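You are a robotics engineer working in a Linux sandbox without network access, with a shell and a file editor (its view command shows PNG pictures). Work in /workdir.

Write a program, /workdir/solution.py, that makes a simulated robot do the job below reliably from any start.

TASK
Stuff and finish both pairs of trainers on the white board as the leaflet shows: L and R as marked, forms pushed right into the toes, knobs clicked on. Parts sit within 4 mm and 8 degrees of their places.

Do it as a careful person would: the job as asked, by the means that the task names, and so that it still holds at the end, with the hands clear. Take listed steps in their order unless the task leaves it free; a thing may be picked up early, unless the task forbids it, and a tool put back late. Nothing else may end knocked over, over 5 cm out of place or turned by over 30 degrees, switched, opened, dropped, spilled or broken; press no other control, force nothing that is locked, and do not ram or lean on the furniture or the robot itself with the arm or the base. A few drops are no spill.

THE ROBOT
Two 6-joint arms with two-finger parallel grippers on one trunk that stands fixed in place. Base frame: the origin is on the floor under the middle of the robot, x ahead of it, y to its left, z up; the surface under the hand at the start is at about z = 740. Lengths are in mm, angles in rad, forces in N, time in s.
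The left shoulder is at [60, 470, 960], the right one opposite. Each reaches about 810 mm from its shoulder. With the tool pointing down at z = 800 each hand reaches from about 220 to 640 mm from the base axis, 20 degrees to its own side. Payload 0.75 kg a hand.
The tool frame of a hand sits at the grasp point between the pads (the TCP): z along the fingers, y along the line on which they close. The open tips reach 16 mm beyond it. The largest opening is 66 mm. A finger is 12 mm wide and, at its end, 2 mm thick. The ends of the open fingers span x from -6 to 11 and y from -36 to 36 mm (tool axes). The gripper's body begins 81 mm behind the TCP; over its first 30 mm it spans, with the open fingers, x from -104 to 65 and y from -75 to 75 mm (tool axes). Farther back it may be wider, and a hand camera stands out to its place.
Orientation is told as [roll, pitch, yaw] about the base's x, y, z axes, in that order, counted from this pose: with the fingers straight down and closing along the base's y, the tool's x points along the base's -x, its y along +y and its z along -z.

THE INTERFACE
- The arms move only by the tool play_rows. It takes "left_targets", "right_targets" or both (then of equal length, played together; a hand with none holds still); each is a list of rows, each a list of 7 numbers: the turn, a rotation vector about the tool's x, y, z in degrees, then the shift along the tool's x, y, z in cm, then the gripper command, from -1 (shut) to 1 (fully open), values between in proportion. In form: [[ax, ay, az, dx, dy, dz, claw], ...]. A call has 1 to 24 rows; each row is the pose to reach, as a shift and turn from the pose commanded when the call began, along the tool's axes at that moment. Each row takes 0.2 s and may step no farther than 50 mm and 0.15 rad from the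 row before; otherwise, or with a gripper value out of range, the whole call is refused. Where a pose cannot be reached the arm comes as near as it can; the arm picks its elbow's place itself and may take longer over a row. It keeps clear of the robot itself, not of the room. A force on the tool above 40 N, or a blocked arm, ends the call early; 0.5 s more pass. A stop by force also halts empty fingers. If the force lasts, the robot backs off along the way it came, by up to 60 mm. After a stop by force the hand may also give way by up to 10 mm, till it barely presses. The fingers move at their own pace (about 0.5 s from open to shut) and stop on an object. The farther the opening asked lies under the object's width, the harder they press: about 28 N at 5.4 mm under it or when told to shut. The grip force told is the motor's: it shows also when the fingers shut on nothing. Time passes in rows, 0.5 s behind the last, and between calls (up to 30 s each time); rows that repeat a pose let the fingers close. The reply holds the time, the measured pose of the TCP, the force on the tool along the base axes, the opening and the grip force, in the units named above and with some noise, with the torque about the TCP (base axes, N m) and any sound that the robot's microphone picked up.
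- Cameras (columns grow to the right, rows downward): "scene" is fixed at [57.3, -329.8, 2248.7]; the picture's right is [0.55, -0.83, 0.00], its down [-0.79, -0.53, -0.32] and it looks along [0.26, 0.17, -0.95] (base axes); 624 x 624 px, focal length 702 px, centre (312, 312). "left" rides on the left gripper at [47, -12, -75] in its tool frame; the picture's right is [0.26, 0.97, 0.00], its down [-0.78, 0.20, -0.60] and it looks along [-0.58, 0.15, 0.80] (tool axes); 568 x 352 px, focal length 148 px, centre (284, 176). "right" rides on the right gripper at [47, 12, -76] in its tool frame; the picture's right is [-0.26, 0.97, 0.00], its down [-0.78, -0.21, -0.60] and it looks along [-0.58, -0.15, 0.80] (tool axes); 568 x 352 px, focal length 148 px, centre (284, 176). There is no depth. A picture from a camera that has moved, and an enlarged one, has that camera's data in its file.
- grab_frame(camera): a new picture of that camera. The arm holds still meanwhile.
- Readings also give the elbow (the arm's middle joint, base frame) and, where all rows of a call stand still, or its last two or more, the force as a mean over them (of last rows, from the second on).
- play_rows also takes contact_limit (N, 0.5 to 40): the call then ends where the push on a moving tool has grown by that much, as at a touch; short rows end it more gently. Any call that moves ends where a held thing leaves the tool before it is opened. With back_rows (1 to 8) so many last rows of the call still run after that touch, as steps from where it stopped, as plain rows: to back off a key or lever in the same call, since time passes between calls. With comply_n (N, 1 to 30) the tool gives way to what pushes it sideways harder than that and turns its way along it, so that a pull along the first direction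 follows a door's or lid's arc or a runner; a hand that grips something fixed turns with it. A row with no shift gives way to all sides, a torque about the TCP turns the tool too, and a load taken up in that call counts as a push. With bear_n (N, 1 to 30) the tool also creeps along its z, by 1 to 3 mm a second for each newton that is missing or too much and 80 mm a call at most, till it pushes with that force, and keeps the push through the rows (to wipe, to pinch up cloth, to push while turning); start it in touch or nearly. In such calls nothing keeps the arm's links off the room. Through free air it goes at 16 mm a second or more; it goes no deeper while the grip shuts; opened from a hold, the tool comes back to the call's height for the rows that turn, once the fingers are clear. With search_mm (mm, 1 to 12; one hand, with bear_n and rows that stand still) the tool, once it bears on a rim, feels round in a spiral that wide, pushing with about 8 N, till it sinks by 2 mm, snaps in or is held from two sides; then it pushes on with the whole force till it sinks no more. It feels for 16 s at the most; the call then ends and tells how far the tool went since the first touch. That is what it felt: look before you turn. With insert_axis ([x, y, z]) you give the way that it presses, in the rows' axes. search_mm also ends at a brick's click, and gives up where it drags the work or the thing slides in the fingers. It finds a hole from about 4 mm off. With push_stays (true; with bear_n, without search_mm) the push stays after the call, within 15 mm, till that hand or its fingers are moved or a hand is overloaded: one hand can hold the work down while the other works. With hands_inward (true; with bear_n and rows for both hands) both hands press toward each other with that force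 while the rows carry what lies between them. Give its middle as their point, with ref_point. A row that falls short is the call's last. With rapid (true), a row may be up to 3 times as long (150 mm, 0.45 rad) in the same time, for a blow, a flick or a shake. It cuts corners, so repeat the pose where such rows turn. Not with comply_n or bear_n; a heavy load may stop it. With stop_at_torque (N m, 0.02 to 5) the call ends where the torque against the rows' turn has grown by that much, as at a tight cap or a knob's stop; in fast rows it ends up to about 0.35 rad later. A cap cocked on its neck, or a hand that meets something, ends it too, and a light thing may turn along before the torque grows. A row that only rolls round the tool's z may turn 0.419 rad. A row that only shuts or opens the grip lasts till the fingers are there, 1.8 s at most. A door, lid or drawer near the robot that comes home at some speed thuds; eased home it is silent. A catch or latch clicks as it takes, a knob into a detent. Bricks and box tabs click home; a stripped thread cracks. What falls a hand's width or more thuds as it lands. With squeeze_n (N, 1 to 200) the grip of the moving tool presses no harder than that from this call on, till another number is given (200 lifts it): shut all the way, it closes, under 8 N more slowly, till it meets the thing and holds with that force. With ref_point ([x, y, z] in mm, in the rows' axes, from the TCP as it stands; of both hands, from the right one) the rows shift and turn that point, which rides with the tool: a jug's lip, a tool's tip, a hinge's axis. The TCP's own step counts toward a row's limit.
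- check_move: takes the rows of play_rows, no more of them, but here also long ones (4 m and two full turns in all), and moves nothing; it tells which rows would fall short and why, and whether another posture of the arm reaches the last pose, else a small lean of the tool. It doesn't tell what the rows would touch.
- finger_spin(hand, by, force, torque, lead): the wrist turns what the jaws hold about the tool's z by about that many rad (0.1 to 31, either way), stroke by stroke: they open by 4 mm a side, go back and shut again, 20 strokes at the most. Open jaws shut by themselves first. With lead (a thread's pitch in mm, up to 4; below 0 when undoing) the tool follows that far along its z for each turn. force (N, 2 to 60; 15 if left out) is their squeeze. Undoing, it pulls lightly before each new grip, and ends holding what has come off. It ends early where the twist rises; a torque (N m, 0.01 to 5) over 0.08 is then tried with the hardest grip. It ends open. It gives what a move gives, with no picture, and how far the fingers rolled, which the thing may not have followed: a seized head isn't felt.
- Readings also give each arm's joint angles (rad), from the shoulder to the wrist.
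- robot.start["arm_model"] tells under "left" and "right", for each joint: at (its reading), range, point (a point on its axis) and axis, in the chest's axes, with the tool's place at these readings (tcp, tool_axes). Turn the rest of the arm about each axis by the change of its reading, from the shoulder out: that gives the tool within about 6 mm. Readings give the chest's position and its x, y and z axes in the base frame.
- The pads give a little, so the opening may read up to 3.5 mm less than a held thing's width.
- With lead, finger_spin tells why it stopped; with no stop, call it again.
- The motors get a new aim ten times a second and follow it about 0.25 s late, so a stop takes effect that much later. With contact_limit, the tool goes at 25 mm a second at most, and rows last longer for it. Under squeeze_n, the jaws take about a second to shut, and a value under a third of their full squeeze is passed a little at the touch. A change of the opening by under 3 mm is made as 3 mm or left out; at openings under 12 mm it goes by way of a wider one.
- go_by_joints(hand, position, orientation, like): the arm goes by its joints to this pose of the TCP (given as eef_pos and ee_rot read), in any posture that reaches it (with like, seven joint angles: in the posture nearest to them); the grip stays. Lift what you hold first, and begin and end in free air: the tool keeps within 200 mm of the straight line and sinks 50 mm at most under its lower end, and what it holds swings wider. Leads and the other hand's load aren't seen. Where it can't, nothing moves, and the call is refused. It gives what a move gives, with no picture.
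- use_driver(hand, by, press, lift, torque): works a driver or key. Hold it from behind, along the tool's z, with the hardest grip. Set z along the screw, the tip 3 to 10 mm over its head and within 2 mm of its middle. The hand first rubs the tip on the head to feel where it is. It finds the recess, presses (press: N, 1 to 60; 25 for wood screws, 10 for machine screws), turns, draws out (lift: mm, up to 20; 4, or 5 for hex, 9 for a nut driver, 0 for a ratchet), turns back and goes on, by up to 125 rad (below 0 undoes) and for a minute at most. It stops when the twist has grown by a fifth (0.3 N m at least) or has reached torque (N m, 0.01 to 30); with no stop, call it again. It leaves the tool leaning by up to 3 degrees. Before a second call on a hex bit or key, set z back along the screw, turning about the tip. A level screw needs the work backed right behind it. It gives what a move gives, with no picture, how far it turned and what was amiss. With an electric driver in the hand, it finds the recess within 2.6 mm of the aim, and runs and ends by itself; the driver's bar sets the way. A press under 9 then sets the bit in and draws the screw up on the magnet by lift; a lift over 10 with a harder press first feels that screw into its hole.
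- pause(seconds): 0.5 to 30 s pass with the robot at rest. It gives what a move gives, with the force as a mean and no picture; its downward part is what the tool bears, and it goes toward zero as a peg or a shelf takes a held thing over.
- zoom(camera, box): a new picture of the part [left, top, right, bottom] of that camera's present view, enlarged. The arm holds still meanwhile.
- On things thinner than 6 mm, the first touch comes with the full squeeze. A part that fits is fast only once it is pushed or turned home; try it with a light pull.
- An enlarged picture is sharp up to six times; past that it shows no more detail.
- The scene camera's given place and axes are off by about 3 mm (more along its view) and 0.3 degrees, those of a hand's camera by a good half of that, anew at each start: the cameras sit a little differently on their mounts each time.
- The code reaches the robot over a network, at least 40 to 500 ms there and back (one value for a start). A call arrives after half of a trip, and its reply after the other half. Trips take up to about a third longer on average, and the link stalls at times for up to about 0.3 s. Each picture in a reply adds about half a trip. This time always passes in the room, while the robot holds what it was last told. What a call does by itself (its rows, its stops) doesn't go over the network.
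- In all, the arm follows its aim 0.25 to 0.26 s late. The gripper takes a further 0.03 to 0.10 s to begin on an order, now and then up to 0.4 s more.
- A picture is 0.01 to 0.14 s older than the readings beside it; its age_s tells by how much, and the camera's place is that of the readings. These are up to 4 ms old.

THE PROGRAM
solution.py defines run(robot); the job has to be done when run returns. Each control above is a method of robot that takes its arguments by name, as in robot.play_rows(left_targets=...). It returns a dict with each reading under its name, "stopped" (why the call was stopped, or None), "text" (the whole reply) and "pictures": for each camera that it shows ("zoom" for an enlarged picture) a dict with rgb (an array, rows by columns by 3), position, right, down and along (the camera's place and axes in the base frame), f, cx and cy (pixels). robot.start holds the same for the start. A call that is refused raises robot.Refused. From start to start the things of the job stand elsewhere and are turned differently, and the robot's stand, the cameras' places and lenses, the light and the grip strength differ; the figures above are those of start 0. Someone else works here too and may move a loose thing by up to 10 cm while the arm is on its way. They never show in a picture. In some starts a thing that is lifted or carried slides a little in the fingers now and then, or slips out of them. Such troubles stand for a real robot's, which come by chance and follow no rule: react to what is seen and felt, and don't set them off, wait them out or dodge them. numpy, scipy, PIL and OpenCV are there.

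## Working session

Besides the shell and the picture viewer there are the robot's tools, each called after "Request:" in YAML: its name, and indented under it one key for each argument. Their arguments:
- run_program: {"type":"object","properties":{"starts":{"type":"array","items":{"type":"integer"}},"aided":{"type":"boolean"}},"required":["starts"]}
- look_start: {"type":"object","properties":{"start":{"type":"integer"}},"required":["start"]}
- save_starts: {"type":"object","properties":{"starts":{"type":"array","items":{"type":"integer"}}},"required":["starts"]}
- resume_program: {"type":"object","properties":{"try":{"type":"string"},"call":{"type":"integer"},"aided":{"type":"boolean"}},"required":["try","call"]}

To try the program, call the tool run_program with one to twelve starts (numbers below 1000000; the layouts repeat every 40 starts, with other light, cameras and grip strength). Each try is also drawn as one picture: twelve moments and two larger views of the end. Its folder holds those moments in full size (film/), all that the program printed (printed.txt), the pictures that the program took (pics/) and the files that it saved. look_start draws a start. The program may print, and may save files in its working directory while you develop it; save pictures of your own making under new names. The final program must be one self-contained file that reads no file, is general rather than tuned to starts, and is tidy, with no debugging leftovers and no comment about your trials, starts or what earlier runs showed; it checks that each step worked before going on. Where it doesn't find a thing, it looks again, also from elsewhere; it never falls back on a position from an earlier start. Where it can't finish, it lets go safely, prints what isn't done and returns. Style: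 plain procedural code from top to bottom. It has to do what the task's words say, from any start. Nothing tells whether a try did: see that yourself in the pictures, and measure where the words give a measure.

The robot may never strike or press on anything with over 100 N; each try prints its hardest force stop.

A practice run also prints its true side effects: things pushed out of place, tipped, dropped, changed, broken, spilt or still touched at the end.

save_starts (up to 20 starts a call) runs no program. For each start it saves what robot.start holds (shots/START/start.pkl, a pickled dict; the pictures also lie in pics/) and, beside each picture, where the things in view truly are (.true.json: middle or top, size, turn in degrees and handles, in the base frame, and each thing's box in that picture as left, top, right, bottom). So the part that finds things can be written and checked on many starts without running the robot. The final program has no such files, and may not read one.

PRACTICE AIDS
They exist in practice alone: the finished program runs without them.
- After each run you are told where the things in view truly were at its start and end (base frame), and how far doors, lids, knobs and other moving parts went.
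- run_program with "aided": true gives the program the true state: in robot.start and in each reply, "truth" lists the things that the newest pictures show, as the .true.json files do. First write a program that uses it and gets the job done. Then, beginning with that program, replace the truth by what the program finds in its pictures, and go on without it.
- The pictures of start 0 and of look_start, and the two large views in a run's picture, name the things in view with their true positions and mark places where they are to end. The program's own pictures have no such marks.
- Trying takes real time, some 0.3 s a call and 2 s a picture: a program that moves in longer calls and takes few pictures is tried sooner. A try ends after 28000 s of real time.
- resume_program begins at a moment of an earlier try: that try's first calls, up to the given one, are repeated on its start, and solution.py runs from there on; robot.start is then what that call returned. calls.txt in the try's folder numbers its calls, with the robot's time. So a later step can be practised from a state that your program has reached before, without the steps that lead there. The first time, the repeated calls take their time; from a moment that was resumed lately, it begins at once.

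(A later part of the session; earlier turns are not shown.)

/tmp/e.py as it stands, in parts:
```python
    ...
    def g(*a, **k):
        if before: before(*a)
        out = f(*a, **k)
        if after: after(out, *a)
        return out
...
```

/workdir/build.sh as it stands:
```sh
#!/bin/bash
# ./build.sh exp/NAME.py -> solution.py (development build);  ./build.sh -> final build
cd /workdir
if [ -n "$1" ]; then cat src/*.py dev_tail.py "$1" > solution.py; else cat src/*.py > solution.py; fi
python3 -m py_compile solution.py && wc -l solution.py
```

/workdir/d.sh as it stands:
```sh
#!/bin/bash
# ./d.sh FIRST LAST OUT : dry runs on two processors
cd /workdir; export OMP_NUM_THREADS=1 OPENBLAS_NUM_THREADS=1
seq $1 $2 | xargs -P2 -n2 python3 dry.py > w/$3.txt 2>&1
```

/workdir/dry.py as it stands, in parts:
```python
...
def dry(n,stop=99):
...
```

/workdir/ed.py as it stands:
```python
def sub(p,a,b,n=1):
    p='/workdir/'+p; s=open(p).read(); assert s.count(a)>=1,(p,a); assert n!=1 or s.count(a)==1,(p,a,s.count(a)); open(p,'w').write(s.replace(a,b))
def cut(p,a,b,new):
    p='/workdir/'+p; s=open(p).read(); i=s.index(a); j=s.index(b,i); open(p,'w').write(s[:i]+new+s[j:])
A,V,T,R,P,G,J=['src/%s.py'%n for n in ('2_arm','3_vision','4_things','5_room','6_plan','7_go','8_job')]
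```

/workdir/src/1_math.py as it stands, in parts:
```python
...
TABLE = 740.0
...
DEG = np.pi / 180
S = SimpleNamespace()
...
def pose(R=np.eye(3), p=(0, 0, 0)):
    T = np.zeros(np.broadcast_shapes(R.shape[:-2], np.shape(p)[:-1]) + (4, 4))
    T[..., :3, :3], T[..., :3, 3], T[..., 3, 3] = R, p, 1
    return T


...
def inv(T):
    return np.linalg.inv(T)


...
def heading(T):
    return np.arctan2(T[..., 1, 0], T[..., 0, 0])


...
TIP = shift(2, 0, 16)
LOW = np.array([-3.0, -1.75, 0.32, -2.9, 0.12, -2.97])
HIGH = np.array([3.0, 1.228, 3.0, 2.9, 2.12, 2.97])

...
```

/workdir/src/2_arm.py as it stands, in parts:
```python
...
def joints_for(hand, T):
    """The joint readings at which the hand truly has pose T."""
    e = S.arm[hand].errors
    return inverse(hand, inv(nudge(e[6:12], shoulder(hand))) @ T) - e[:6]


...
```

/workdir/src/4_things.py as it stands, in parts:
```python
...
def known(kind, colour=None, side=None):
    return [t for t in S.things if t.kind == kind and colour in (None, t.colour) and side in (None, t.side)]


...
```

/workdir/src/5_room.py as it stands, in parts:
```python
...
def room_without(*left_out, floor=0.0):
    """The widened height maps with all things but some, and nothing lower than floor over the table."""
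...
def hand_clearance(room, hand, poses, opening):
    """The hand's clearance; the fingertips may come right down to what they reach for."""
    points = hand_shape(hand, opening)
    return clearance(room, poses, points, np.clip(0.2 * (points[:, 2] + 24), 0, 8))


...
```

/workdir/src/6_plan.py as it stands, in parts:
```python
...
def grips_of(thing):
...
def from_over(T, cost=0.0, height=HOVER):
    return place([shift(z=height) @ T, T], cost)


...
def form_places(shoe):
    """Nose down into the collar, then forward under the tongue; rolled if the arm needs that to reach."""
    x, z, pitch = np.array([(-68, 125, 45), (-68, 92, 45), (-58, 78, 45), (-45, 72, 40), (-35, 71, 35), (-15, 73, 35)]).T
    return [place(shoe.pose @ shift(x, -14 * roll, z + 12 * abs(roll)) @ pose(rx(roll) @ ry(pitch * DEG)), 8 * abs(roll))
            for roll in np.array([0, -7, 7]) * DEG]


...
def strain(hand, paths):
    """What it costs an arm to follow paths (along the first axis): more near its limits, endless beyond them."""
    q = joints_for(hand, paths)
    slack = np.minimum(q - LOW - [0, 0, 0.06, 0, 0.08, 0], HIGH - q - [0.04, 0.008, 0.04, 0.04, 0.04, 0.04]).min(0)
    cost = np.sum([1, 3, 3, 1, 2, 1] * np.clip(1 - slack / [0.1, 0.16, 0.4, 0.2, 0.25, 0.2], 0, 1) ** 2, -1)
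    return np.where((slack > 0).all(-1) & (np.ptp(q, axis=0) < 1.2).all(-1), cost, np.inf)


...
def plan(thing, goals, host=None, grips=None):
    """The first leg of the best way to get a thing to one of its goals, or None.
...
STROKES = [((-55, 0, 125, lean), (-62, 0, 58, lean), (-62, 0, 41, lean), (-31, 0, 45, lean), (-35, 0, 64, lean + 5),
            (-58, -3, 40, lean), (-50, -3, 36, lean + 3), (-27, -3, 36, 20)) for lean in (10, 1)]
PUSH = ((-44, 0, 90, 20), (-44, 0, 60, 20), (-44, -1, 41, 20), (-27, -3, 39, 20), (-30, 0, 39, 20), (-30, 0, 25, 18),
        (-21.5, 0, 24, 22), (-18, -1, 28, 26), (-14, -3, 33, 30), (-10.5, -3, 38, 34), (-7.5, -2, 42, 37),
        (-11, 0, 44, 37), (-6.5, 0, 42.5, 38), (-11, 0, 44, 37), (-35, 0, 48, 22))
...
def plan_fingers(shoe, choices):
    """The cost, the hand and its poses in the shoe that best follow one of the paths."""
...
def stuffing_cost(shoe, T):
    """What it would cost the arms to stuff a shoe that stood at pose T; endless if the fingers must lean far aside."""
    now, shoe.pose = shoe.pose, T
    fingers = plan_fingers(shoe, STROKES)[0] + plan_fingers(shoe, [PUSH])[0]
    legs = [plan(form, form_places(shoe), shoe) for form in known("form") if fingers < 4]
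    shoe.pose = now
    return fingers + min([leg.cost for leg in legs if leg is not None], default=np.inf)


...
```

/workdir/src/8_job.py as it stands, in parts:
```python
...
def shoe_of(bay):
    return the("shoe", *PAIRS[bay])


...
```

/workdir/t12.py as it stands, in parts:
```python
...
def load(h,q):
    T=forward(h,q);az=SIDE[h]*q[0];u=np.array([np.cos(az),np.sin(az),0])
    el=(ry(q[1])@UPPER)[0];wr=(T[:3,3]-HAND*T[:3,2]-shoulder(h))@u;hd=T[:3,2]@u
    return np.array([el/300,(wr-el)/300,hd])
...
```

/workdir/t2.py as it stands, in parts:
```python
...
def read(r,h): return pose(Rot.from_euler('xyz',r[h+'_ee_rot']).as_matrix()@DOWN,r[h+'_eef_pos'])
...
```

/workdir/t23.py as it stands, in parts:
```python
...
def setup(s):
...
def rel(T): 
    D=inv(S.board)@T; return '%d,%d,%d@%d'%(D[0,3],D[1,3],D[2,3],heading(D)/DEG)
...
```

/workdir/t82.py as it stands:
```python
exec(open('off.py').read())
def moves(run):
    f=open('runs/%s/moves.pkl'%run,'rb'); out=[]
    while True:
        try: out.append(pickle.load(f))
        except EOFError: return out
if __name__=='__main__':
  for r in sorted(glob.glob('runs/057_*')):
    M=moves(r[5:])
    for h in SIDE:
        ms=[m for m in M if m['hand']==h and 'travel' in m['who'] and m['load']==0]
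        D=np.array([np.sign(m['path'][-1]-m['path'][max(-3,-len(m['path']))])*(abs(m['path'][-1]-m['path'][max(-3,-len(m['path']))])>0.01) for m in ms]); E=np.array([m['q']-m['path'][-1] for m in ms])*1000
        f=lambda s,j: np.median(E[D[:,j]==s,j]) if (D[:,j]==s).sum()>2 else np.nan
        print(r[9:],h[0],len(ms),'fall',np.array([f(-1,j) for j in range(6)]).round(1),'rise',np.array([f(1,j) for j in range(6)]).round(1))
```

```bash
cd /workdir; sed -i "s#glob.glob('runs/057_\*')#[p[:-10] for p in glob.glob('runs/0[56]*/moves.pkl') if os.path.getsize(p)>40000]#; 1a import os" t82.py; sed -i "s/r\[9:\]/r[5:]/" t82.py; python3 t82.py; ls runs/058_start5; grep -c Trouble runs/058_start*/log.txt
```

```text
058_start16 l 13 fall [ 0.4 -0.9 -2.5  1.9  6.7  1.5] rise [ 0.8  1.   2.7 -2.9  1.  -3.4]
058_start16 r 10 fall [ 0.4  3.4  6.   1.2  3.1 -1.2] rise [-0.4 -3.9 -4.3  nan  0.8  3.1]
058_start18 l 18 fall [-0.   0.1 -1.   2.3  3.2  8.5] rise [ 1.6 -0.9 -0.6 -2.7  3.2 -0.8]
058_start18 r 12 fall [ 2.8 -1.6  2.9  2.6 -2.4  1.4] rise [ 0.4 -2.  -0.3 -5.3 -1.   0.4]
058_start47 l 13 fall [ 0.2 -0.9 -0.1  0.   1.2  2.9] rise [ 0.7  1.7 -0.3 -2.1  2.2  0.3]
058_start47 r 10 fall [ 1.9  2.3 -1.9  2.7  nan  1.4] rise [-1.2  1.3 -0.7  nan -0.4 -0.2]
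058_start48 l 15 fall [-2.5 -0.3  3.8  2.9 -1.1  2. ] rise [-0.3 -1.4 -0.4 -3.7 -3.2 -2.2]
058_start48 r 10 fall [ 2.3  2.6  0.8  2.   nan -0.3] rise [-1.7 -0.1 -1.2  nan  5.7 -0.4]
058_start5 l 19 fall [ 0.6  1.1 -2.8  1.9 -0.6  0.1] rise [-0.4 -4.8  1.3 -1.6  0.8 -2. ]
058_start5 r 11 fall [-0.   3.8 -4.5  2.7  4.1  1.1] rise [-0.1  2.4 -4.4 -5.9  0.1 -1.8]
058_start6 l 17 fall [-0.6 -1.1  3.2  5.6 -0.2  4.8] rise [ 0.9 -2.7  5.2 -2.  -1.7  2.2]
058_start6 r 12 fall [ 0.2  0.8  5.2  0.9  6.9 -2.1] rise [ 0.7 -4.  -2.5  0.  -2.2 -2.6]
061_start0 l 8 fall [0.8 nan 4.2 nan nan 0.9] rise [-4.2 -2.7 -1.3 -5.  -2.5 -3.2]
061_start0 r 18 fall [-0.7 -2.7  0.8 -1.2 -1.3 -0.6] rise [-0.1 -0.4  3.8 -0.8  2.8  2.5]
061_start1 l 10 fall [ 1.2  3.7 -0.4 -0.7  2.5  0.5] rise [ 0.1 -4.   1.6 -3.9 -1.6 -1.8]
061_start1 r 15 fall [ 1.2  4.5 -2.5  8.4  3.6  0.8] rise [ 0.3  1.4 -3.2 -3.1  0.9 -3.9]
061_start4 l 11 fall [-0.8  0.8 -1.1 -1.3  4.5  1.1] rise [ 2.2  3.3 -3.3 -2.3  4.9  4.4]
061_start4 r 11 fall [ 0.8  2.  -3.8  5.8  0.6  2.4] rise [-1.3 -1.   4.6 -0.7 -1.1 -2.6]
061_start8 l 11 fall [-0.1 -1.   2.3  0.2 -1.1  2.1] rise [-0.7 -0.   3.8 -3.9 -0.5 -0.7]
061_start8 r 11 fall [ 4.  -0.   1.6  3.2  1.6  5.2] rise [-1.1  2.1 -1.4 -4.3 -2.3 -2.3]
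061_start83 l 8 fall [ 1.3  0.3 -0.9  nan  nan  1.4] rise [-1.8  1.6  0.4 -1.6  5.4  2.2]
061_start83 r 14 fall [-3.9 -1.4 -1.7  2.6 -4.  -2.9] rise [-0.7 -0.5  1.3 -0.3  4.3 -2.7]
063_start0 l 10 fall [ 1.  -0.6  2.7  4.5 -3.1  4.2] rise [-2.  -0.9  0.3 -2.2 -2.1 -5.3]
063_start0 r 11 fall [ 0.7 -0.3 -2.1  0.8 -1.9  1.9] rise [ 0.1  3.7 -0.2 -2.  -1.5  1.5]
063_start12 l 12 fall [ 0.5  1.5 -6.5  nan  1.8  2.5] rise [ 1.6  3.6  2.1 -5.5  1.6  0.2]
063_start12 r 8 fall [-0.5 -0.3 -8.5  4.8  nan  5.1] rise [ 1.8  3.7 -0.2  nan  3.9 -1.1]
063_start14 l 10 fall [-0.4  nan  1.5  nan -2.1 -1.1] rise [ 1.1  1.5  0.1 -3.3 -0.4 -1.2]
063_start14 r 11 fall [ 0.2  0.4  0.7  2.9  nan -3.2] rise [-0.1 -0.5  1.9  nan -0.4 -2.7]
063_start15 l 12 fall [ 1.6  4.5 -2.4 -0.  -2.7  6.3] rise [ 0.2  3.4 -3.6 -5.6  3.   2.7]
063_start15 r 11 fall [2.6 1.8 2.  4.5 2.4 2.2] rise [-0.9 -1.9  1.3  nan -2.7 -4.1]
063_start16 l 12 fall [ 0.3  3.9 -3.6  5.   3.2  2.5] rise [ 0.   0.5 -0.5 -3.9 -3.1 -0.4]
063_start16 r 11 fall [-1.3  4.2  2.2 -0.2  nan  0.1] rise [ 0.2  0.8 -4.5  nan  3.2 -2.3]
064_start0 l 25 fall [ 0.5  0.  -2.1 -0.4 -2.6 -0.9] rise [-0.4  0.3 -2.1  0.   2.3 -2.7]
064_start0 r 23 fall [-1.   0.5 -1.   6.1  2.3 -0.4] rise [ 0.5  1.   1.4  1.  -0.2 -4.2]
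064_start1 l 12 fall [ 0.9  2.8  1.2 -3.   0.  -1.7] rise [ 1.8 -3.1  1.5 -1.1 -1.9  2.5]
064_start1 r 11 fall [ 1.   0.8 -2.1  1.9  3.1  0.8] rise [ 0.7 -0.2  0.6 -1.5  1.6 -1.7]
064_start11 l 13 fall [-0.1  1.   0.1 -0.3 -2.   1. ] rise [-0.6 -1.2 -1.8 -3.5  1.5 -4.2]
064_start11 r 14 fall [-1.8  0.9  1.1  4.9 -1.5 -0.1] rise [ 0.7 -1.5 -1.8  0.3  0.5 -4.6]
064_start7 l 16 fall [ 1.3 -2.2 -1.7  1.7  0.2  4.3] rise [ 1.8  1.9 -0.8 -5.2 -1.1  1.2]
064_start7 r 10 fall [ 5.8  0.9 -9.   4.6  4.   6.3] rise [-1.   1.2  0.2 -1.9  0.9 -2. ]
065_start0 l 15 fall [ 0.4 -0.5  0.2  0.2 -4.1  2.9] rise [-0.1  1.6 -1.4 -0.2  1.9  0.4]
065_start0 r 14 fall [ 3.7  2.1 -5.7  3.5  2.4  1.3] rise [ 1.5  1.4 -1.6 -2.5 -3.3 -1.9]
065_start10 l 17 fall [ 0.2  1.6 -1.4 -0.4 -1.1  0.6] rise [ 0.1 -1.6  0.4 -1.6  1.7  0.3]
065_start10 r 8 fall [ 1.8  3.5 -2.6 -0.5  nan -1.3] rise [ 0.9  0.1 -1.4  nan  2.2  3.1]
065_start4 l 12 fall [-0.6  0.6  1.8  0.8  5.3  4.5] rise [ 1.8  1.6 -0.6 -5.7 -2.9  0.7]
065_start4 r 10 fall [-0.1  0.7 -3.9  4.6  3.5  0.2] rise [ 0.1 -1.1  1.6  0.3  0.3  1. ]
065_start7 l 12 fall [ 2.7 -2.4  1.8  1.5 -4.4  7.1] rise [ 1.2  1.9  0.1 -7.1 -0.3  1.2]
065_start7 r 8 fall [ 0.4  nan -2.9  1.4  1.9 -5.3] rise [-0.1 -0.  -0.9  nan -1.7  0.5]
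calls.txt
ck_01.pkl
ck_02.pkl
ck_03.pkl
film
film.png
log.txt
moves.pkl
pics
printed.txt
solution.py
v0045_table.pkl
v0047_lookout.pkl
v0049_sight_shoe.pkl
v0073_sight_shoe.pkl
v0094_sight_shoe.pkl
v0096_sight_shoe.pkl
v0114_table.pkl
v0117_lookout.pkl
v0119_lookout.pkl
v0121_lookout.pkl
v0123_sight_shoe.pkl
v0142_sight_shoe.pkl
v0159_sight_shoe.pkl
v0162_end.pkl
runs/058_start16/log.txt:0
runs/058_start18/log.txt:0
runs/058_start47/log.txt:0
runs/058_start48/log.txt:1
runs/058_start5/log.txt:1
runs/058_start6/log.txt:1
```

```bash
cd /workdir; diff <(sed -n '/^def lose_commands/,/^def start_arms/p;/^def play/,/^def start_arms/p' runs/057_start5/solution.py | uniq) <(sed -n '/^def lose_commands/,/^def start_arms/p' src/2_arm.py) | head -80; sed -n 1,36p runs/057_start5/log.txt | cut -c1-180
```

```text
0a1,6
> def lose_commands():
>     """After a stop, both arms are commanded to where they stand, which is known only roughly."""
>     for arm in S.arm.values():
>         arm.aim, arm.command, arm.lost = arm.q, arm.read, True
> 
> 
16c22
<             arm.aim, arm.command, arm.lost = arm.q, arm.read, True
---
>             lose_commands()
20a27
> 
31a39
> 
40c48
<     if not allowed(path[1:]).all() or abs(np.diff(path, axis=0)).max() > 0.6:
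---
>     if not allowed(path[1:], 0.02).all() or abs(np.diff(path, axis=0)).max() > 0.6:
42c50,51
<     follow(hand, path[1:])
---
>     follow(hand, np.clip(path[1:], LOW, HIGH))
> 
44c53,61
< def settle(hand, T, within=1.3, tries=3):
---
> def press(hand, *poses, step):
>     """Glide where the hand is meant to meet something. The caller checks how far it got."""
>     try:
>         glide(hand, *poses, step=step)
>     except Trouble as trouble:
>         print("While pressing,", trouble)
> 
> 
> def settle(hand, T, within=1.5, tries=4):
51c68
<         trim += 0.8 * np.clip(miss, -4, 4) * (i > 0)
---
>         trim += 0.5 * np.clip(miss, -4, 4) * (i > 0)
53a71
> 
59a78
> 
68c87,90
<     arm.aim, arm.command, arm.lost = aim, T, bool(reply["stopped"])
---
>     arm.aim, arm.command, arm.lost = aim, T, False
>     if reply["stopped"]:
>         lose_commands()
> 
[0] STEP 0 get_ready () cpu 0
[18] cal left 7 [0.2 0.2 0.2 0.4 0.1 0.1 0.3]
[34] cal right 7 [0.2 0.4 0.2 0.3 0.2 0.2 0.3]
[47] lookout [ 369.51 -196.61  740.  ] True
[48] survey True (-538.8 -62.0 -740.0 @-0.2)  off [ 1.37 -2.27  0.  ]
[48] CHECKPOINT 01 call 48 clock 91.2
[48] STEP 1 seat_shoe (0,) cpu 6
[48]  leg black L shoe cost 7.2 [('r', 4, '(-35.0 -150.0 16.0 @60.0)'), ('l', 176, '(3.3 150.0 8.0 @0.0)')]
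[50]   sight black L shoe True 112/136 (57.7 -269.2 -0.0 @-3.9) moved [-0.   0.9] truth-me [-0.9 -2.3  0. ] yaw -0.3 tilt 0/0
[55] Trouble: the right arm was stopped: stopped in row 5 (right hand): the held thing left the tool; the commanded pose is now the measured one
[55] RECOVER right dp [ 1.5  1.2 26.4] dr [ 0.5 -0.5 -0.5]
[69] survey True (-538.8 -62.0 -740.0 @-0.2)  off [ 1.37 -2.27  0.  ]
[69]  leg black L shoe cost 7.2 [('r', 4, '(-35.0 -150.0 16.0 @60.0)'), ('l', 176, '(3.3 150.0 8.0 @0.0)')]
[71]   sight black L shoe True 113/138 (62.3 -270.1 0.0 @-3.8) moved [0.3 0.2] truth-me [-1.5 -2.4 -0. ] yaw -0.4 tilt 0/0
[80]   held width 18.7 q [ 0.68  0.79  0.97  0.19  1.01 -0.44] truth-me [-1.5 -0.7 -0.5] yaw -1.2 tilt 1/0
[86]   let go dp [-0.2  0.5  0. ] dr [ 0.   0.4 -0.5] 18.7
[88]  leg black L shoe cost 3.4 [('l', 176, '(3.3 150.0 8.0 @0.0)')]
[93]   sight black L shoe True 118/142 (-37.4 -149.9 15.8 @58.3) moved [-2.4  0.1] truth-me [-0.1 -1.4  0.2] yaw -0.5 tilt 0/0
[105]   held width 18.5 q [ 0.24  0.88  0.87  0.65  1.41 -1.66] truth-me [ 1.6  1.8 -3.8] yaw -3.0 tilt 4/0
[113]   let go dp [ 1.1 -1.2  4.5] dr [-1.4 -0.2  1.1] 18.7
[115]  leg black L shoe cost 3.0 [('l', 3, '(3.3 150.0 8.0 @0.0)')]
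[117]   sight black L shoe True 120/146 (3.6 155.4 10.4 @-2.6) moved [0.3 5.4] truth-me [ 0.7 -1.9  0.7] yaw 0.4 tilt 4/3
[135]   let go dp [ 1.3 -0.4 -0.4] dr [-0.6 -0.3  0. ] 18.7
[137]  leg black L shoe cost 3.0 [('l', 3, '(3.3 150.0 8.0 @0.0)')]
[139]   sight black L shoe True 117/146 (3.6 149.1 8.0 @-0.1) moved [ 0.3 -0.9] truth-me [ 0.8 -1.4  0. ] yaw -0.1 tilt 0/0
[139] CHECKPOINT 02 call 139 clock 239.8
[139] STEP 2 pass_ahead () cpu 9
[139] CHECKPOINT 03 call 139 clock 239.8
[139] STEP 3 seat_shoe (1,) cpu 9
[139]  leg black R shoe cost 3.1 [('l', 4, '(3.3 50.0 8.0 @0.0)')]
[141]   sight black R shoe True 111/128 (16.4 472.2 0.0 @-70.3) moved [-1.3 -0.4] truth-me [ 3.2 -1.6 -0. ] yaw 0.1 tilt 0/0
[153]   held width 18.5 q [ 0.67  0.85  0.86 -0.24  1.09  0.79] truth-me [ 6.1  5.2 -7.5] yaw -8.0 tilt 9/0
[161]   let go dp [ 1.2 -2.9  6.8] dr [-0.9 -1.3 -1. ] 18.7
[163]  leg black R shoe cost 3.1 [('l', 4, '(3.3 50.0 8.0 @0.0)')]
[165]   sight black R shoe True 120/140 (3.0 65.8 12.4 @-6.9) moved [-0.3 15.8] truth-me [ 0.1 -1.4  0.9] yaw -0.3 tilt 7/6
[172] Trouble: something keeps the hand from the black R shoe
```

```bash
cd /workdir; cat dry.py; cat w/d1.txt | cut -c1-250
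```

```text
"kinematic dry run of the real steps: python3 dry.py N... (N<20 real layouts, else mixed and jittered ones)"
exec(open('/workdir/t23.py').read().split("if __name__")[0])
import io, contextlib
def layout(n):
    rng=np.random.default_rng(n); setup(n%20)
    if n>=20:
        far=lambda: max(min(norm((t.pose[:3,3]-shoulder(h))[:2]) for h in SIDE) for t in S.things)
        old=S.board; B=[L[j][0] for j in range(20) if abs(L[j][0][0,3]-old[0,3])<60 and abs(L[j][0][1,3]-old[1,3])<65]
        for _ in range(20):
            new=B[rng.integers(len(B))]; D=new@inv(old)
            if max(min(norm(((D@t.pose)[:3,3]-shoulder(h))[:2]) for h in SIDE) for t in S.things)<690: break
        else: new=old; D=np.eye(4)
        S.board=new; S.room=bare_room()
        for t in S.things: t.pose=D@t.pose
        for t in S.things:
            room=room_without(t); pts=apply(inv(t.pose),solid_of(t))[::7]
            for _ in range(30):
                T=shift(*rng.uniform(-30,30,2))@t.pose@pose(rz(rng.uniform(-1,1)*(0.12 if t.kind=='card' else 0.45)+np.pi*(t.kind in('form','shoe') and rng.random()<0.15)))
                P=apply(T,pts)
                if room[cells_of(P)][:,5].max()<TABLE+1 and apply(inv(S.board),P)[:,0].min()>-232: t.pose=T; break
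    for h in SIDE:
        e=np.r_[rng.normal(0,1,12)*ERROR_SIZE[:12]*0.6,np.zeros(6)]*(n>=20)
        S.arm[h]=SimpleNamespace(errors=e,load=0.0,claw=1.0,leg=None,q=park_angles(h),lost=False,width=66)
    S.stuffed,S.missed_at,S.stand_was,S.robot=set(),None,None,SimpleNamespace(Refused=KeyError)
def follow(hand,path,**k): S.arm[hand].q=np.array(path[-1]); S.snapped=True
def set_claw(hand,width,**k):
    a=S.arm[hand]; a.claw=width/33-1; a.width=np.mean(a.leg.grips.widths) if a.leg else width
def sight(hand,thing,radius=7):
    if thing.kind=='card' and not in_stand(thing): thing.pose=slot_pose()
    return True
def measure_grip(leg): pass
def look_into(shoe): return 46
def survey(): clear_hands()
def review(bay): return True
_fetch=fetch
def fetch(leg):
    OUT.append('%s%s%.0f%s'%(leg.thing.kind[0],leg.hand[0].upper(),leg.cost,'' if leg.last else '>(%s)'%rel(leg.path[-1]))); _fetch(leg)
def dry(n,stop=99):
    global OUT
    layout(n); OUT=[]; t0=time.time(); steps=list_steps(); ok=True
    for i,st in list(enumerate(steps))[1:stop]:
        buf=io.StringIO()
        with contextlib.redirect_stdout(buf):
            try: ok=any(st[1](*st[2:]) for _ in range(14))
            except Trouble as e: print(e); ok=False
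        if buf.getvalue() or not ok: OUT.append('[%s %d %s%s: %s]'%('NOTE' if ok else 'FAILED',i,st[1].__name__,st[2:],buf.getvalue().strip()))
        if not ok: break
    print(n,S.board[:2,3].round(),'OK' if ok else 'FAIL','%.0fs'%(time.time()-t0),' '.join(OUT),flush=True)
if __name__=='__main__':
    for n in sys.argv[1:]: dry(int(n))
20 [437. -40.] OK 31s sR4 sL3 sL4 sR3 fL3 fL4 fR3 fR6>(-130,-300,0@119) fR3 kL3 kL3 kR3 kR5 rR7>(-130,-250,0@0) rR4 rR7>(-130,-250,0@0) rR4 cR3
22 [537.  69.] OK 32s sR7>(-35,-50,16@-90) sL3 sL4 sL3 sR6>(120,-450,0@-90) sR3 fL3 fR8>(-185,-250,0@-59) fL5 fL9>(10,450,0@59) fL6 fR4 kL3 kL3 kL3 kR3 rR8>(-203,-50,0@0) rL4 rR7 cL3
21 [437. -37.] FAIL 18s sR4 sL3 sL3 sR3 fL3 fR5 fR4 [FAILED 21 bring_near(3,): no grip and no way are free]
23 [587. -30.] FAIL 26s sR8>(-35,50,16@-90) sL4 sL9>(-35,-50,16@119) sR4 sL8>(120,450,0@0) sL4 sR3 sR6>(65,-499,0@-149) sR3 fL5 sR11 fR3 sR8 fR5 [FAILED 21 bring_near(3,): no grip and no way are free]
24 [487.  18.] OK 22s sR7>(-35,-50,16@90) sL3 sL3 sL3 sR3 fL3 fL4 fR4 fR3 kL3 kL3 kR3 kR3 rL5 rR6 cL3
26 [537.  66.] OK 28s sR7>(-35,-50,16@-59) sL3 sL3 sL3 sR3 fL3 fL3 sR7 fR3 sR4 fR4 kL3 kL3 kL3 kR3 rL5 rL16 cL3
25 [587.  65.] OK 44s sR8>(-35,-150,16@59) sL4 sL3 sL4 sR3 fL3 fL5 sR8 fR3 sR5 fR5 kL3 kL3 kL4 kR3 rR7>(-203,-100,0@0) rL4 rL5 cL7
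27 [487.  68.] OK 32s sR7>(-35,-150,16@90) sL3 sL3 sL3 sR3 fL3 fL3 fR5 fR6>(-90,-500,0@59) fR3 kL3 kL3 kL3 kR3 rL4 rL5 cL3
28 [487.  16.] OK 29s sR7>(-35,-50,16@119) sL3 sL3 sL4 sR3 fL5 fL6>(-130,400,0@59) fL3 fR4 fR3 kL3 kL3 kR3 kR3 rL4 rR4 cL3
30 [487.  68.] OK 29s sR7>(-35,-150,16@90) sL3 sL3 sL3 sR3 fL3 fL4 fR9>(-167,-250,0@150) fR6 fR3 kL3 kL3 kL3 kR3 rL4 rL5 cL3
29 [437. -40.] FAIL 16s sR4 sL3 sL4 sR3 fL3 fL4 fR4 [FAILED 21 bring_near(3,): no grip and no way are free]
31 [487.  16.] OK 20s sR7>(3,50,8@180) sL3 sL4 sL3 sR3 fL3 fL3 fR4 fR3 kL3 kL3 kR3 kR3 rL4 rR5 cL3
```

```bash
cd /workdir; cat t23.py | head -40; cat > t83.py <<'E'
exec(open('/workdir/dry.py').read().rsplit("if __name__",1)[0])
def sketch():
    h=room_without()[...,0]-TABLE
    im=cv2.applyColorMap(np.clip(h*2.5,0,255).astype(np.uint8),cv2.COLORMAP_VIRIDIS)[90:340,90:630][::-1,::-1].copy()
    return im
if __name__=='__main__':
  ims=[]
  for n in map(int,sys.argv[1:]):
    dry(n,11); ims.append(sketch())
    for b in range(1,4):
        sh=shoe_of(b)
        print(' bay',b,'fingers %.1f'%(plan_fingers(sh, STROKES)[0] + plan_fingers(sh, [PUSH])[0]),[(rel(f.pose),(lambda l: l and (round(l.cost,1),l.hand[0],l.last))(plan(f,form_places(sh),sh))) for f in known('form')])
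  cv2.imwrite('w/a.png',cv2.resize(np.vstack(ims),None,fx=1.5,fy=1.5))
E
python3 t83.py 3 21 29 23
```

```text
"offline dry run of the planner"
exec(open('/workdir/off.py').read())
import time
L=pickle.load(open('/workdir/w/layouts.pkl','rb'))
def setup(s):
    S.board,T=L[s]; S.arm={h:SimpleNamespace(errors=np.zeros(18)) for h in SIDE}; S.things=[]; S.stuffed=set(); S.room=bare_room()
    for t in T:
        k={'trainer':'shoe'}.get(t['name'].split()[-1],t['name'].split()[-1])
        if k in('tongue','stand'): continue
        th=new_thing(k,true_pose(t),'orange' if 'orange' in t['name'] else 'black' if 'black' in t['name'] else None)
        S.things.append(th)
    sh=sorted([t for t in S.things if t.kind=='shoe'],key=lambda t:-t.pose[1,3])
    for t,side in zip(sh,'RLLR'): t.side=side
def of(kind,colour=None,side=None): return [t for t in S.things if t.kind==kind and colour in(None,t.colour) and side in(None,t.side)]
def rel(T): 
    D=inv(S.board)@T; return '%d,%d,%d@%d'%(D[0,3],D[1,3],D[2,3],heading(D)/DEG)
from scipy.optimize import linear_sum_assignment
def choose(things,places,hosts):
    P=[[plan(t,places(h),h) for t in things] for h in hosts]
    C=np.array([[p.cost if p else 30+30*(i==0) for p in r] for i,r in enumerate(P)])
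    return [things[linear_sum_assignment(C)[1][0]]]
def go(tag,things,goals,host=None):
    t=time.time(); ps=[p for p in (plan(th,goals,host) for th in things) if p]
    if not ps: out.append(tag+':FAIL'); th=things[0]; th.pose=goals[0].path[-1]; return th
    p=min(ps,key=lambda p:p.cost); p.thing.pose=p.legs[-1][2]
    gi=[i for i,g in enumerate(goals) if np.allclose(g.path[-1],p.legs[-1][2])][0]
    out.append('%s:%.1f %s'%(tag,p.cost,'>'.join(h[0]+str(k)+('(%s)'%rel(T) if VERB and i<len(p.legs)-1 else '') for i,(h,k,T) in enumerate(p.legs)))+(' g%d'%gi if tag[0] in'fcr' else '')+(' %.0fs'%(time.time()-t) if time.time()-t>4 else ''))
    return p.thing
VERB='-v' in sys.argv
if __name__=='__main__':
  for s in [int(a) for a in sys.argv[1:] if a!='-v']:
    setup(s); out=[]; t0=time.time()
    shoes=[of('shoe',c,d)[0] for c,d in(('black','L'),('black','R'),('orange','L'),('orange','R'))]
    for i,sh in enumerate(shoes): go('s%d'%i,[sh],[from_over(bay_pose(i))])
    out.append('\n  ')
    for i,sh in enumerate(shoes):
        th=go('f%d'%i,choose(of('form'),form_places,shoes[i:]),form_places(sh),sh); S.things=[t for t in S.things if t is not th]
        a=plan_fingers(sh,STROKES); b=plan_fingers(sh,[PUSH]); out.append('[%.1f%s%s %.1f%s%s]'%(a[0],a[1][0],a[3].round().astype(int),b[0],b[1][0],b[3][1:].round().astype(int)))
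    out.append('\n  ')
    for i,sh in enumerate(shoes):
3 [587. -30.] OK 11s sR8>(-35,50,16@90) sL4 sL9>(-35,-50,16@119) sR4 sL7>(120,450,0@90) sL4 sR3 sR4 fL4
 bay 1 fingers 23.9 [('-93,454,0@-140', None), ('-180,-265,0@109', None), ('-177,-419,0@94', None)]
 bay 2 fingers 0.6 [('-93,454,0@-140', None), ('-180,-265,0@109', (np.float64(7.9), 'r', True)), ('-177,-419,0@94', (np.float64(5.4), 'r', True))]
 bay 3 fingers 0.9 [('-93,454,0@-140', None), ('-180,-265,0@109', (np.float64(3.3), 'r', True)), ('-177,-419,0@94', (np.float64(3.3), 'r', True))]
21 [437. -37.] OK 9s sR4 sL3 sL3 sR3 fL3
 bay 1 fingers 0.0 [('-177,268,0@122', None), ('-126,-282,0@91', (np.float64(5.2), 'r', True)), ('-118,-394,0@-139', (np.float64(7.4), 'r', False))]
 bay 2 fingers 0.0 [('-177,268,0@122', None), ('-126,-282,0@91', (np.float64(4.1), 'r', True)), ('-118,-394,0@-139', (np.float64(6.3), 'r', False))]
 bay 3 fingers 0.9 [('-177,268,0@122', None), ('-126,-282,0@91', (np.float64(4.1), 'r', True)), ('-118,-394,0@-139', (np.float64(6.3), 'r', False))]
29 [437. -40.] OK 8s sR4 sL3 sL4 sR3 fL3
 bay 1 fingers 0.0 [('-133,454,0@-106', (np.float64(3.7), 'l', True)), ('-186,-277,0@-81', None), ('-127,-460,0@159', (np.float64(5.0), 'r', True))]
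 bay 2 fingers 0.0 [('-133,454,0@-106', None), ('-186,-277,0@-81', None), ('-127,-460,0@159', (np.float64(4.0), 'r', True))]
 bay 3 fingers 0.2 [('-133,454,0@-106', None), ('-186,-277,0@-81', None), ('-127,-460,0@159', (np.float64(4.0), 'r', True))]
23 [587. -30.] OK 14s sR8>(-35,50,16@-90) sL4 sL9>(-35,-50,16@119) sR4 sL8>(120,450,0@0) sL4 sR3 sR6>(65,-499,0@-149) sR3 fL5
 bay 1 fingers 23.0 [('-95,442,0@-146', None), ('-165,-294,0@115', None), ('-186,-432,0@-102', None)]
 bay 2 fingers 0.3 [('-95,442,0@-146', None), ('-165,-294,0@115', (np.float64(7.6), 'r', True)), ('-186,-432,0@-102', (np.float64(8.5), 'r', False))]
 bay 3 fingers 0.2 [('-95,442,0@-146', None), ('-165,-294,0@115', (np.float64(3.1), 'r', True)), ('-186,-432,0@-102', (np.float64(6.3), 'r', False))]
```

View /workdir/w/a.png

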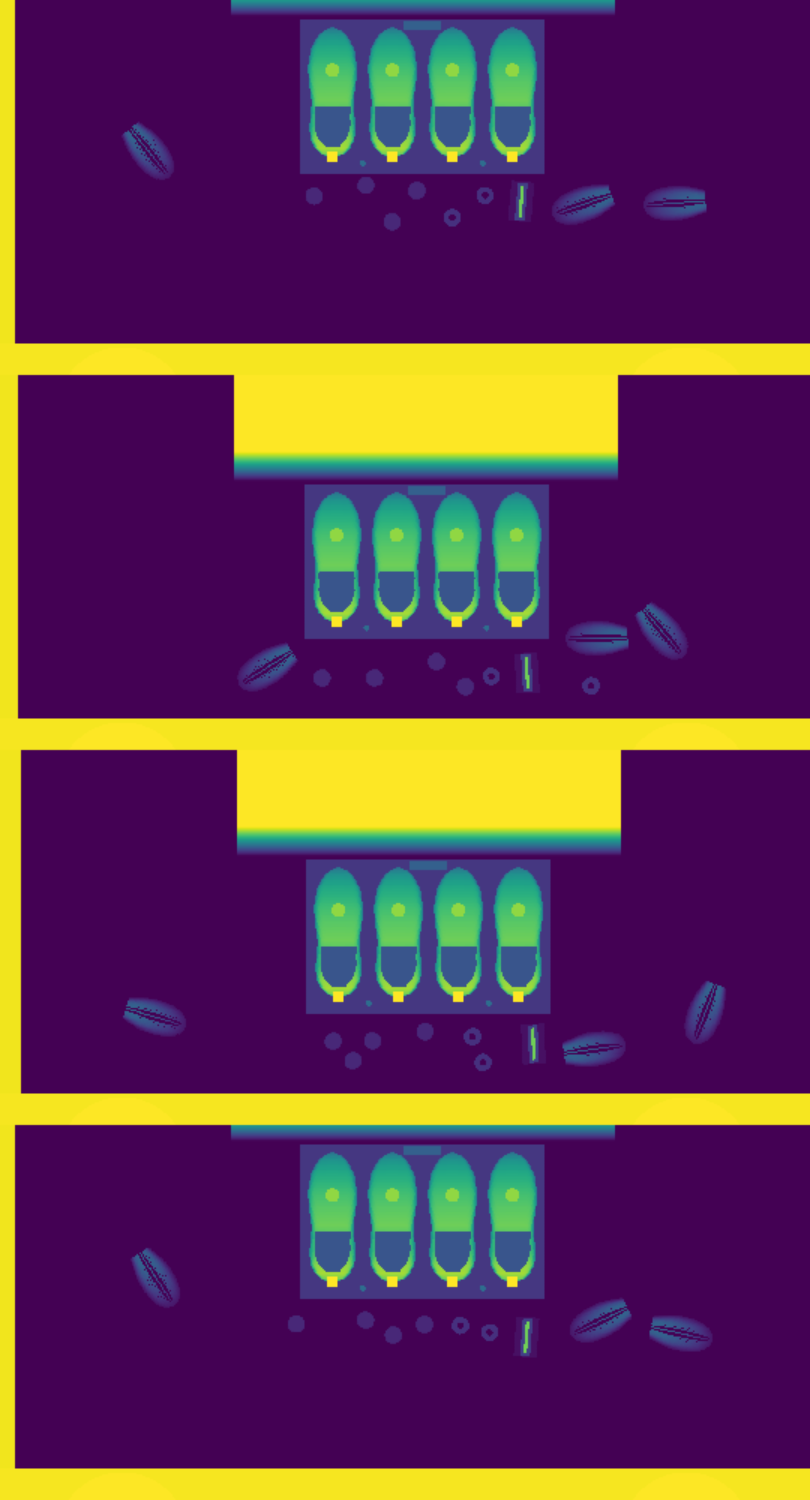

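```bash
cd /workdir; cat > t84.py <<'E'
exec(open('/workdir/dry.py').read().rsplit("if __name__",1)[0])
for s in range(20):
    setup(s)
    print(s,S.board[:2,3].round(),' '.join('(%d,%d@%d)'%(*t.pose[:2,3],heading(t.pose)/DEG) for t in sorted(known('form'),key=lambda t:-t.pose[1,3])),'| minx',{k:int(min(t.pose[0,3] for t in known(k))) for k in ('shoe','knob','ring','card')})
for n,y in ((21,268),(29,-277)):
    dry(n,11)
    f=min(known('form'),key=lambda t:abs((inv(S.board)@t.pose)[1,3]-y)); g=grips_of(f); h='left' if y>0 else 'right'
    P=from_over(f.pose).path[:,None]@g.poses
    print(f.pose[:2,3],strain(h,P),hand_clearance(room_without(f),h,P,66).min(0)); print(joints_for(h,P[1]))
E
python3 t84.py
```

```text
0 [487. -28.] (325,401@-155) (346,266@-88) (343,-305@87) (412,-503@39) | minx {'shoe': 518, 'knob': 274, 'ring': 291, 'card': 306}
1 [437. -37.] (285,421@-82) (289,219@101) (315,-292@97) (293,-433@-149) | minx {'shoe': 460, 'knob': 235, 'ring': 225, 'card': 268}
2 [487.  68.] (492,503@-148) (324,370@-93) (337,-174@96) (347,-405@-117) | minx {'shoe': 488, 'knob': 276, 'ring': 313, 'card': 323}
3 [587. -30.] (494,424@-140) (472,287@-63) (407,-296@109) (410,-450@94) | minx {'shoe': 591, 'knob': 379, 'ring': 386, 'card': 413}
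4 [487.  18.] (279,430@-135) (322,282@-94) (348,-262@119) (346,-470@-108) | minx {'shoe': 517, 'knob': 283, 'ring': 315, 'card': 312}
5 [537.  66.] (388,520@163) (351,362@82) (390,-206@99) (401,-468@-109) | minx {'shoe': 526, 'knob': 335, 'ring': 310, 'card': 351}
6 [587.  15.] (455,475@71) (420,271@-93) (409,-289@91) (422,-424@70) | minx {'shoe': 584, 'knob': 402, 'ring': 398, 'card': 401}
7 [487.  72.] (348,574@141) (321,329@80) (294,-253@110) (366,-401@-174) | minx {'shoe': 478, 'knob': 284, 'ring': 287, 'card': 300}
8 [487.  16.] (325,417@-46) (314,283@-103) (344,-252@98) (337,-443@90) | minx {'shoe': 498, 'knob': 290, 'ring': 262, 'card': 300}
9 [487. -86.] (369,351@-113) (338,193@-78) (314,-373@95) (349,-532@172) | minx {'shoe': 489, 'knob': 286, 'ring': 283, 'card': 298}
10 [487. 119.] (369,603@50) (329,383@-96) (325,-134@112) (330,-287@63) | minx {'shoe': 513, 'knob': 307, 'ring': 263, 'card': 320}
11 [437. -40.] (319,404@105) (281,261@-77) (285,-380@158) (291,-547@109) | minx {'shoe': 451, 'knob': 237, 'ring': 213, 'card': 261}
12 [587.  65.] (473,474@84) (485,340@-105) (411,-201@82) (426,-368@70) | minx {'shoe': 624, 'knob': 383, 'ring': 396, 'card': 414}
13 [537. 115.] (372,548@60) (365,394@5) (386,-168@87) (461,-306@142) | minx {'shoe': 564, 'knob': 364, 'ring': 327, 'card': 366}
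14 [587.  23.] (382,423@144) (448,284@-109) (435,-261@88) (402,-432@86) | minx {'shoe': 576, 'knob': 404, 'ring': 367, 'card': 418}
15 [537.  69.] (387,459@-56) (365,327@90) (385,-225@115) (404,-417@-99) | minx {'shoe': 575, 'knob': 321, 'ring': 358, 'card': 375}
16 [587.  12.] (434,490@-44) (414,316@-108) (435,-254@85) (458,-485@-102) | minx {'shoe': 587, 'knob': 381, 'ring': 433, 'card': 407}
17 [537.  66.] (406,506@-37) (359,357@-102) (385,-205@-86) (378,-348@-109) | minx {'shoe': 539, 'knob': 342, 'ring': 328, 'card': 351}
18 [587. -42.] (409,402@84) (423,249@-94) (409,-315@90) (406,-453@139) | minx {'shoe': 587, 'knob': 382, 'ring': 378, 'card': 426}
19 [487. 115.] (336,536@-104) (316,397@-88) (347,-194@37) (371,-330@-169) | minx {'shoe': 505, 'knob': 295, 'ring': 310, 'card': 318}
21 [437. -37.] OK 9s sR4 sL3 sL3 sR3 fL3
[259.53 230.99] [inf  0. inf  0. inf  0. inf inf  0. inf] [  10.    -76.14    4.58  -94.72  -18.88 -120.98   -8.     10.     -8.    -38.23]
[[ 0.91  0.75  1.69 -0.03  1.41  3.08]
 [ 0.91  0.76  1.67 -0.03  1.41 -0.06]
 [ 0.91  0.83  1.58 -0.03  1.55  3.08]
 [ 0.91  0.85  1.56 -0.03  1.56 -0.06]
 [ 0.92  0.92  1.47 -0.04  1.7   3.08]
 [ 0.92  0.94  1.45 -0.04  1.7  -0.06]
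 [ 0.87  0.36  2.28  0.03  0.51  3.01]
 [ 0.9   0.52  2.   -0.01  0.98  3.07]
 [ 0.87  0.37  2.26  0.03  0.52 -0.13]
 [ 0.84  0.3   2.52  1.94  0.07 -2.07]]
29 [437. -40.] OK 8s sR4 sL3 sL4 sR3 fL3
[ 250.41 -318.04] [0.25 0.   0.47 0.   0.68 0.   0.09 0.   0.07 0.07] [-48.58 -47.94 -62.48 -61.74 -75.76 -74.95  -8.   -20.55  -8.   -11.49]
[[ 1.02  0.55  2.17 -0.52  1.07  2.83]
 [ 1.02  0.56  2.16 -0.52  1.07 -0.31]
 [ 1.05  0.63  2.1  -0.54  1.18  2.87]
 [ 1.06  0.64  2.09 -0.53  1.18 -0.27]
 [ 1.08  0.71  2.03 -0.55  1.3   2.9 ]
 [ 1.09  0.72  2.02 -0.55  1.3  -0.24]
 [ 0.64  0.25  2.51 -0.02  0.4   2.07]
 [ 0.86  0.36  2.36 -0.43  0.71  2.64]
 [ 0.66  0.25  2.5  -0.02  0.4  -1.06]
 [ 0.37  0.26  2.59  1.    0.41 -2.32]]
```

```bash
cd /workdir; python3 -c "
import pickle
d=pickle.load(open('shots/0/start.pkl','rb'));m=d['arm_model']['left'];print(m)" | cut -c1-1200; cat w/d1.txt | cut -c1-250 | tail -n +13
```

```text
{'at': [0.94667, 0.51103, 0.0, 0.90164, 0.00052, 1.74411, 0.94527], 'range': [[-3.05433, 3.05433], [-1.81514, 1.22173], [0.0, 0.0], [0.03491, 3.10669], [-3.05433, 3.05433], [-1.8326, 2.19911], [-3.05433, 3.05433]], 'point': [[60.0, 470.0, -48.1], [60.0, 470.0, 0.0], [60.0, 470.0, 0.0], [176.1, 308.8, 232.6], [291.5, 148.5, 264.1], [349.2, 68.4, 279.8], [348.2, 69.7, 175.1]], 'axis': [[0.0, 0.0, -1.0], [0.8115, 0.5844, 0.0], [0.0, 0.0, 0.0], [0.8115, 0.5844, 0.0], [-0.5771, 0.8013, -0.1575], [0.8115, 0.5843, -0.0006], [0.0093, -0.012, 0.9999]], 'slides': [False, False, False, False, False, False, False], 'tcp': [347.4, 70.8, 80.1], 'tool_axes': [[-1.0, 0.0006, 0.0085], [0.0007, 0.9999, 0.012], [-0.0085, 0.012, -0.9999]]}
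32 [537.  66.] OK 27s sR7>(-35,-50,16@-90) sL3 sL4 sL4 sR6>(120,-500,0@-149) sR3 fL3 fL3 sR7 fR3 sR4 fR4 kL4 kL3 kL3 kR3 rL4 rL7 cL4
34 [587. -30.] FAIL 29s sR9>(-35,50,16@90) sL4 sL9>(-35,-50,16@119) sR4 sL4 sR3 sR3 fL5 sR9 fR3 sR6 fR5 [FAILED 21 bring_near(3,): no grip and no way are free]
33 [537.  66.] OK 33s sR7>(-35,-50,16@-90) sL3 sL3 sL3 sR3 fL3 fL3 sR8 fR3 sR5 fR4 kL3 kL3 kL3 kR3 rL4 rR5 cL3
35 [487.  18.] OK 33s sR7>(-35,-50,16@119) sL3 sL3 sL3 sR4 fL3 fL6 fR4 fR3 kL3 kL3 kR3 kR3 rL6 rR6 cL3
36 [587.  65.] OK 34s sR11>(-35,-150,16@59) sL6 sL3 sL5 sR3 fL3 fL5 sR12 fR5 sR7 fR6 kL3 kL3 kL5 kR3 rL4 rR8 cL8
38 [587.  15.] OK 31s sR8>(-35,-50,16@-90) sL4 sL9>(-35,-50,16@119) sR4 sL5 sR4 sR3 fL5 fL6 sR7 fR3 sR4 fR4 kL3 kL3 kR4 kR3 rL4 rR6 cR22 cL19
39 [487. 115.] OK 25s sR7>(3,-150,8@180) sL3 sL3 sL3 sR3 fL3 fL3 fR7>(-167,-300,0@-59) fL4 fR4 kL3 kL3 kL3 kR3 rL4 rL5 cL3
```

```bash
cd /workdir; python3 - <<'E'
exec(open('/workdir/ed.py').read())
sub(P,'''    """What it would cost the arms to stuff a shoe that stood at pose T; endless if the fingers must lean far aside."""
''','''    """What it would cost the arms to stuff a shoe that stood at pose T; endless if the fingers must lean far aside.

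    The bays are served from the left, so the forms on that side have to be used up first.
    """
    forms = [form for form in known("form") if form.pose[1, 3] > S.board[1, 3]] or known("form")
''')
sub(P,'''shoe) for form in known("form") if fingers < 4]''','''shoe) for form in forms if fingers < 4]''')
sub(M if 'M' in globals() else 'src/1_math.py','''LOW = np.array([-3.0, -1.75, 0.32, -2.9, 0.12, -2.97])
HIGH = np.array([3.0, 1.228, 3.0, 2.9, 2.12, 2.97])''','''LOW = np.array([-3.0, -1.75, 0.32, -2.9, 0.12, -2.97])
HIGH = np.array([3.0, 1.228, 3.0, 2.9, 2.12, 2.97])''')
E
pkill -f d.sh; pkill -f xargs; pkill -f dry.py; cat w/d1.txt | cut -c1-250 | tail -n +20; OMP_NUM_THREADS=1 python3 dry.py 3 34 & OMP_NUM_THREADS=1 python3 dry.py 23 18; wait
```

```text
37 [537.  66.] OK 34s sR7>(-35,-50,16@-90) sL3 sL3 sL3 sR3 fL3 fL4 sR7 fR3 sR4 fR7>(-167,-250,0@90) fR4 kL3 kL3 kL3 kR3 rL4 rL5 cL4
40 [487.  16.] OK 19s sR7>(3,50,8@180) sL3 sL3 sL3 sR3 fL3 fL3 fR4 fR5 kL3 kL3 kR3 kR3 rL4 rR5 cL4
42 [487.  68.] OK 20s sR7>(-35,-150,16@90) sL3 sL3 sL3 sR3 fL3 fL3 fR5 fR3 kL3 kL3 kL3 kR3 rR7>(-185,-250,0@0) rL4 rR6 cL3
3 [587. -30.] OK 31s sR8>(-35,50,16@90) sL4 sL9>(-35,-50,16@119) sR4 sL7>(120,450,0@90) sL4 sR3 sR4 fL4 sL11>(-45,300,0@-30) sL6 fL3 sL7>(10,350,0@-30) sL4 fR5 fR3 kL3 kL5 kR3 kR3 rL5 rR6 cR14
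23 [587. -30.] OK 33s sR8>(-35,50,16@-90) sL4 sL9>(-35,-50,16@119) sR4 sL8>(120,450,0@0) sL4 sR3 sR6>(65,-499,0@-149) sR3 fL5 sL12 fL8>(-130,450,0@59) fL3 sL4 fR8>(-185,-450,0@90) fR5 fR3 kL3 kL4 kR3 kR3 rL5 rR5 cR12
34 [587. -30.] OK 30s sR9>(-35,50,16@90) sL4 sL9>(-35,-50,16@119) sR4 sL4 sR3 sR3 fL5 sL11 fL6>(-185,450,0@59) fL3 sL5 fR5 fR3 kL3 kL4 kR3 kR3 rL6 rR5 cR14
18 [587. -42.] OK 30s sR8>(-35,50,16@59) sL3 sL11>(-90,400,0@90) sL8>(3,50,8@180) sR4 sL8>(10,450,0@0) sL5 sR3 sR3 fL8>(-185,450,0@-120) fL4 sL8 fL3 sL5 fR5 fR3 kL4 kL4 kR3 kR3 rL4 rR6 cR11
```

```bash
cd /workdir; cat j.sh; ./j.sh
```

```text
#!/bin/bash
# ./j.sh [STOP] [RUN STEP] : development build of the whole job
cd /workdir
if [ -n "$2" ]; then R="('$2', $3)"; grep "CHECKPOINT $(printf %02d $3) " runs/$2/log.txt; else R=None; fi
(echo "RESUME = $R; STOP = ${1:-99}; FORCE_AIDED = True"; cat exp/job.py) > /tmp/e.py; ./build.sh /tmp/e.py
2183 solution.py
```

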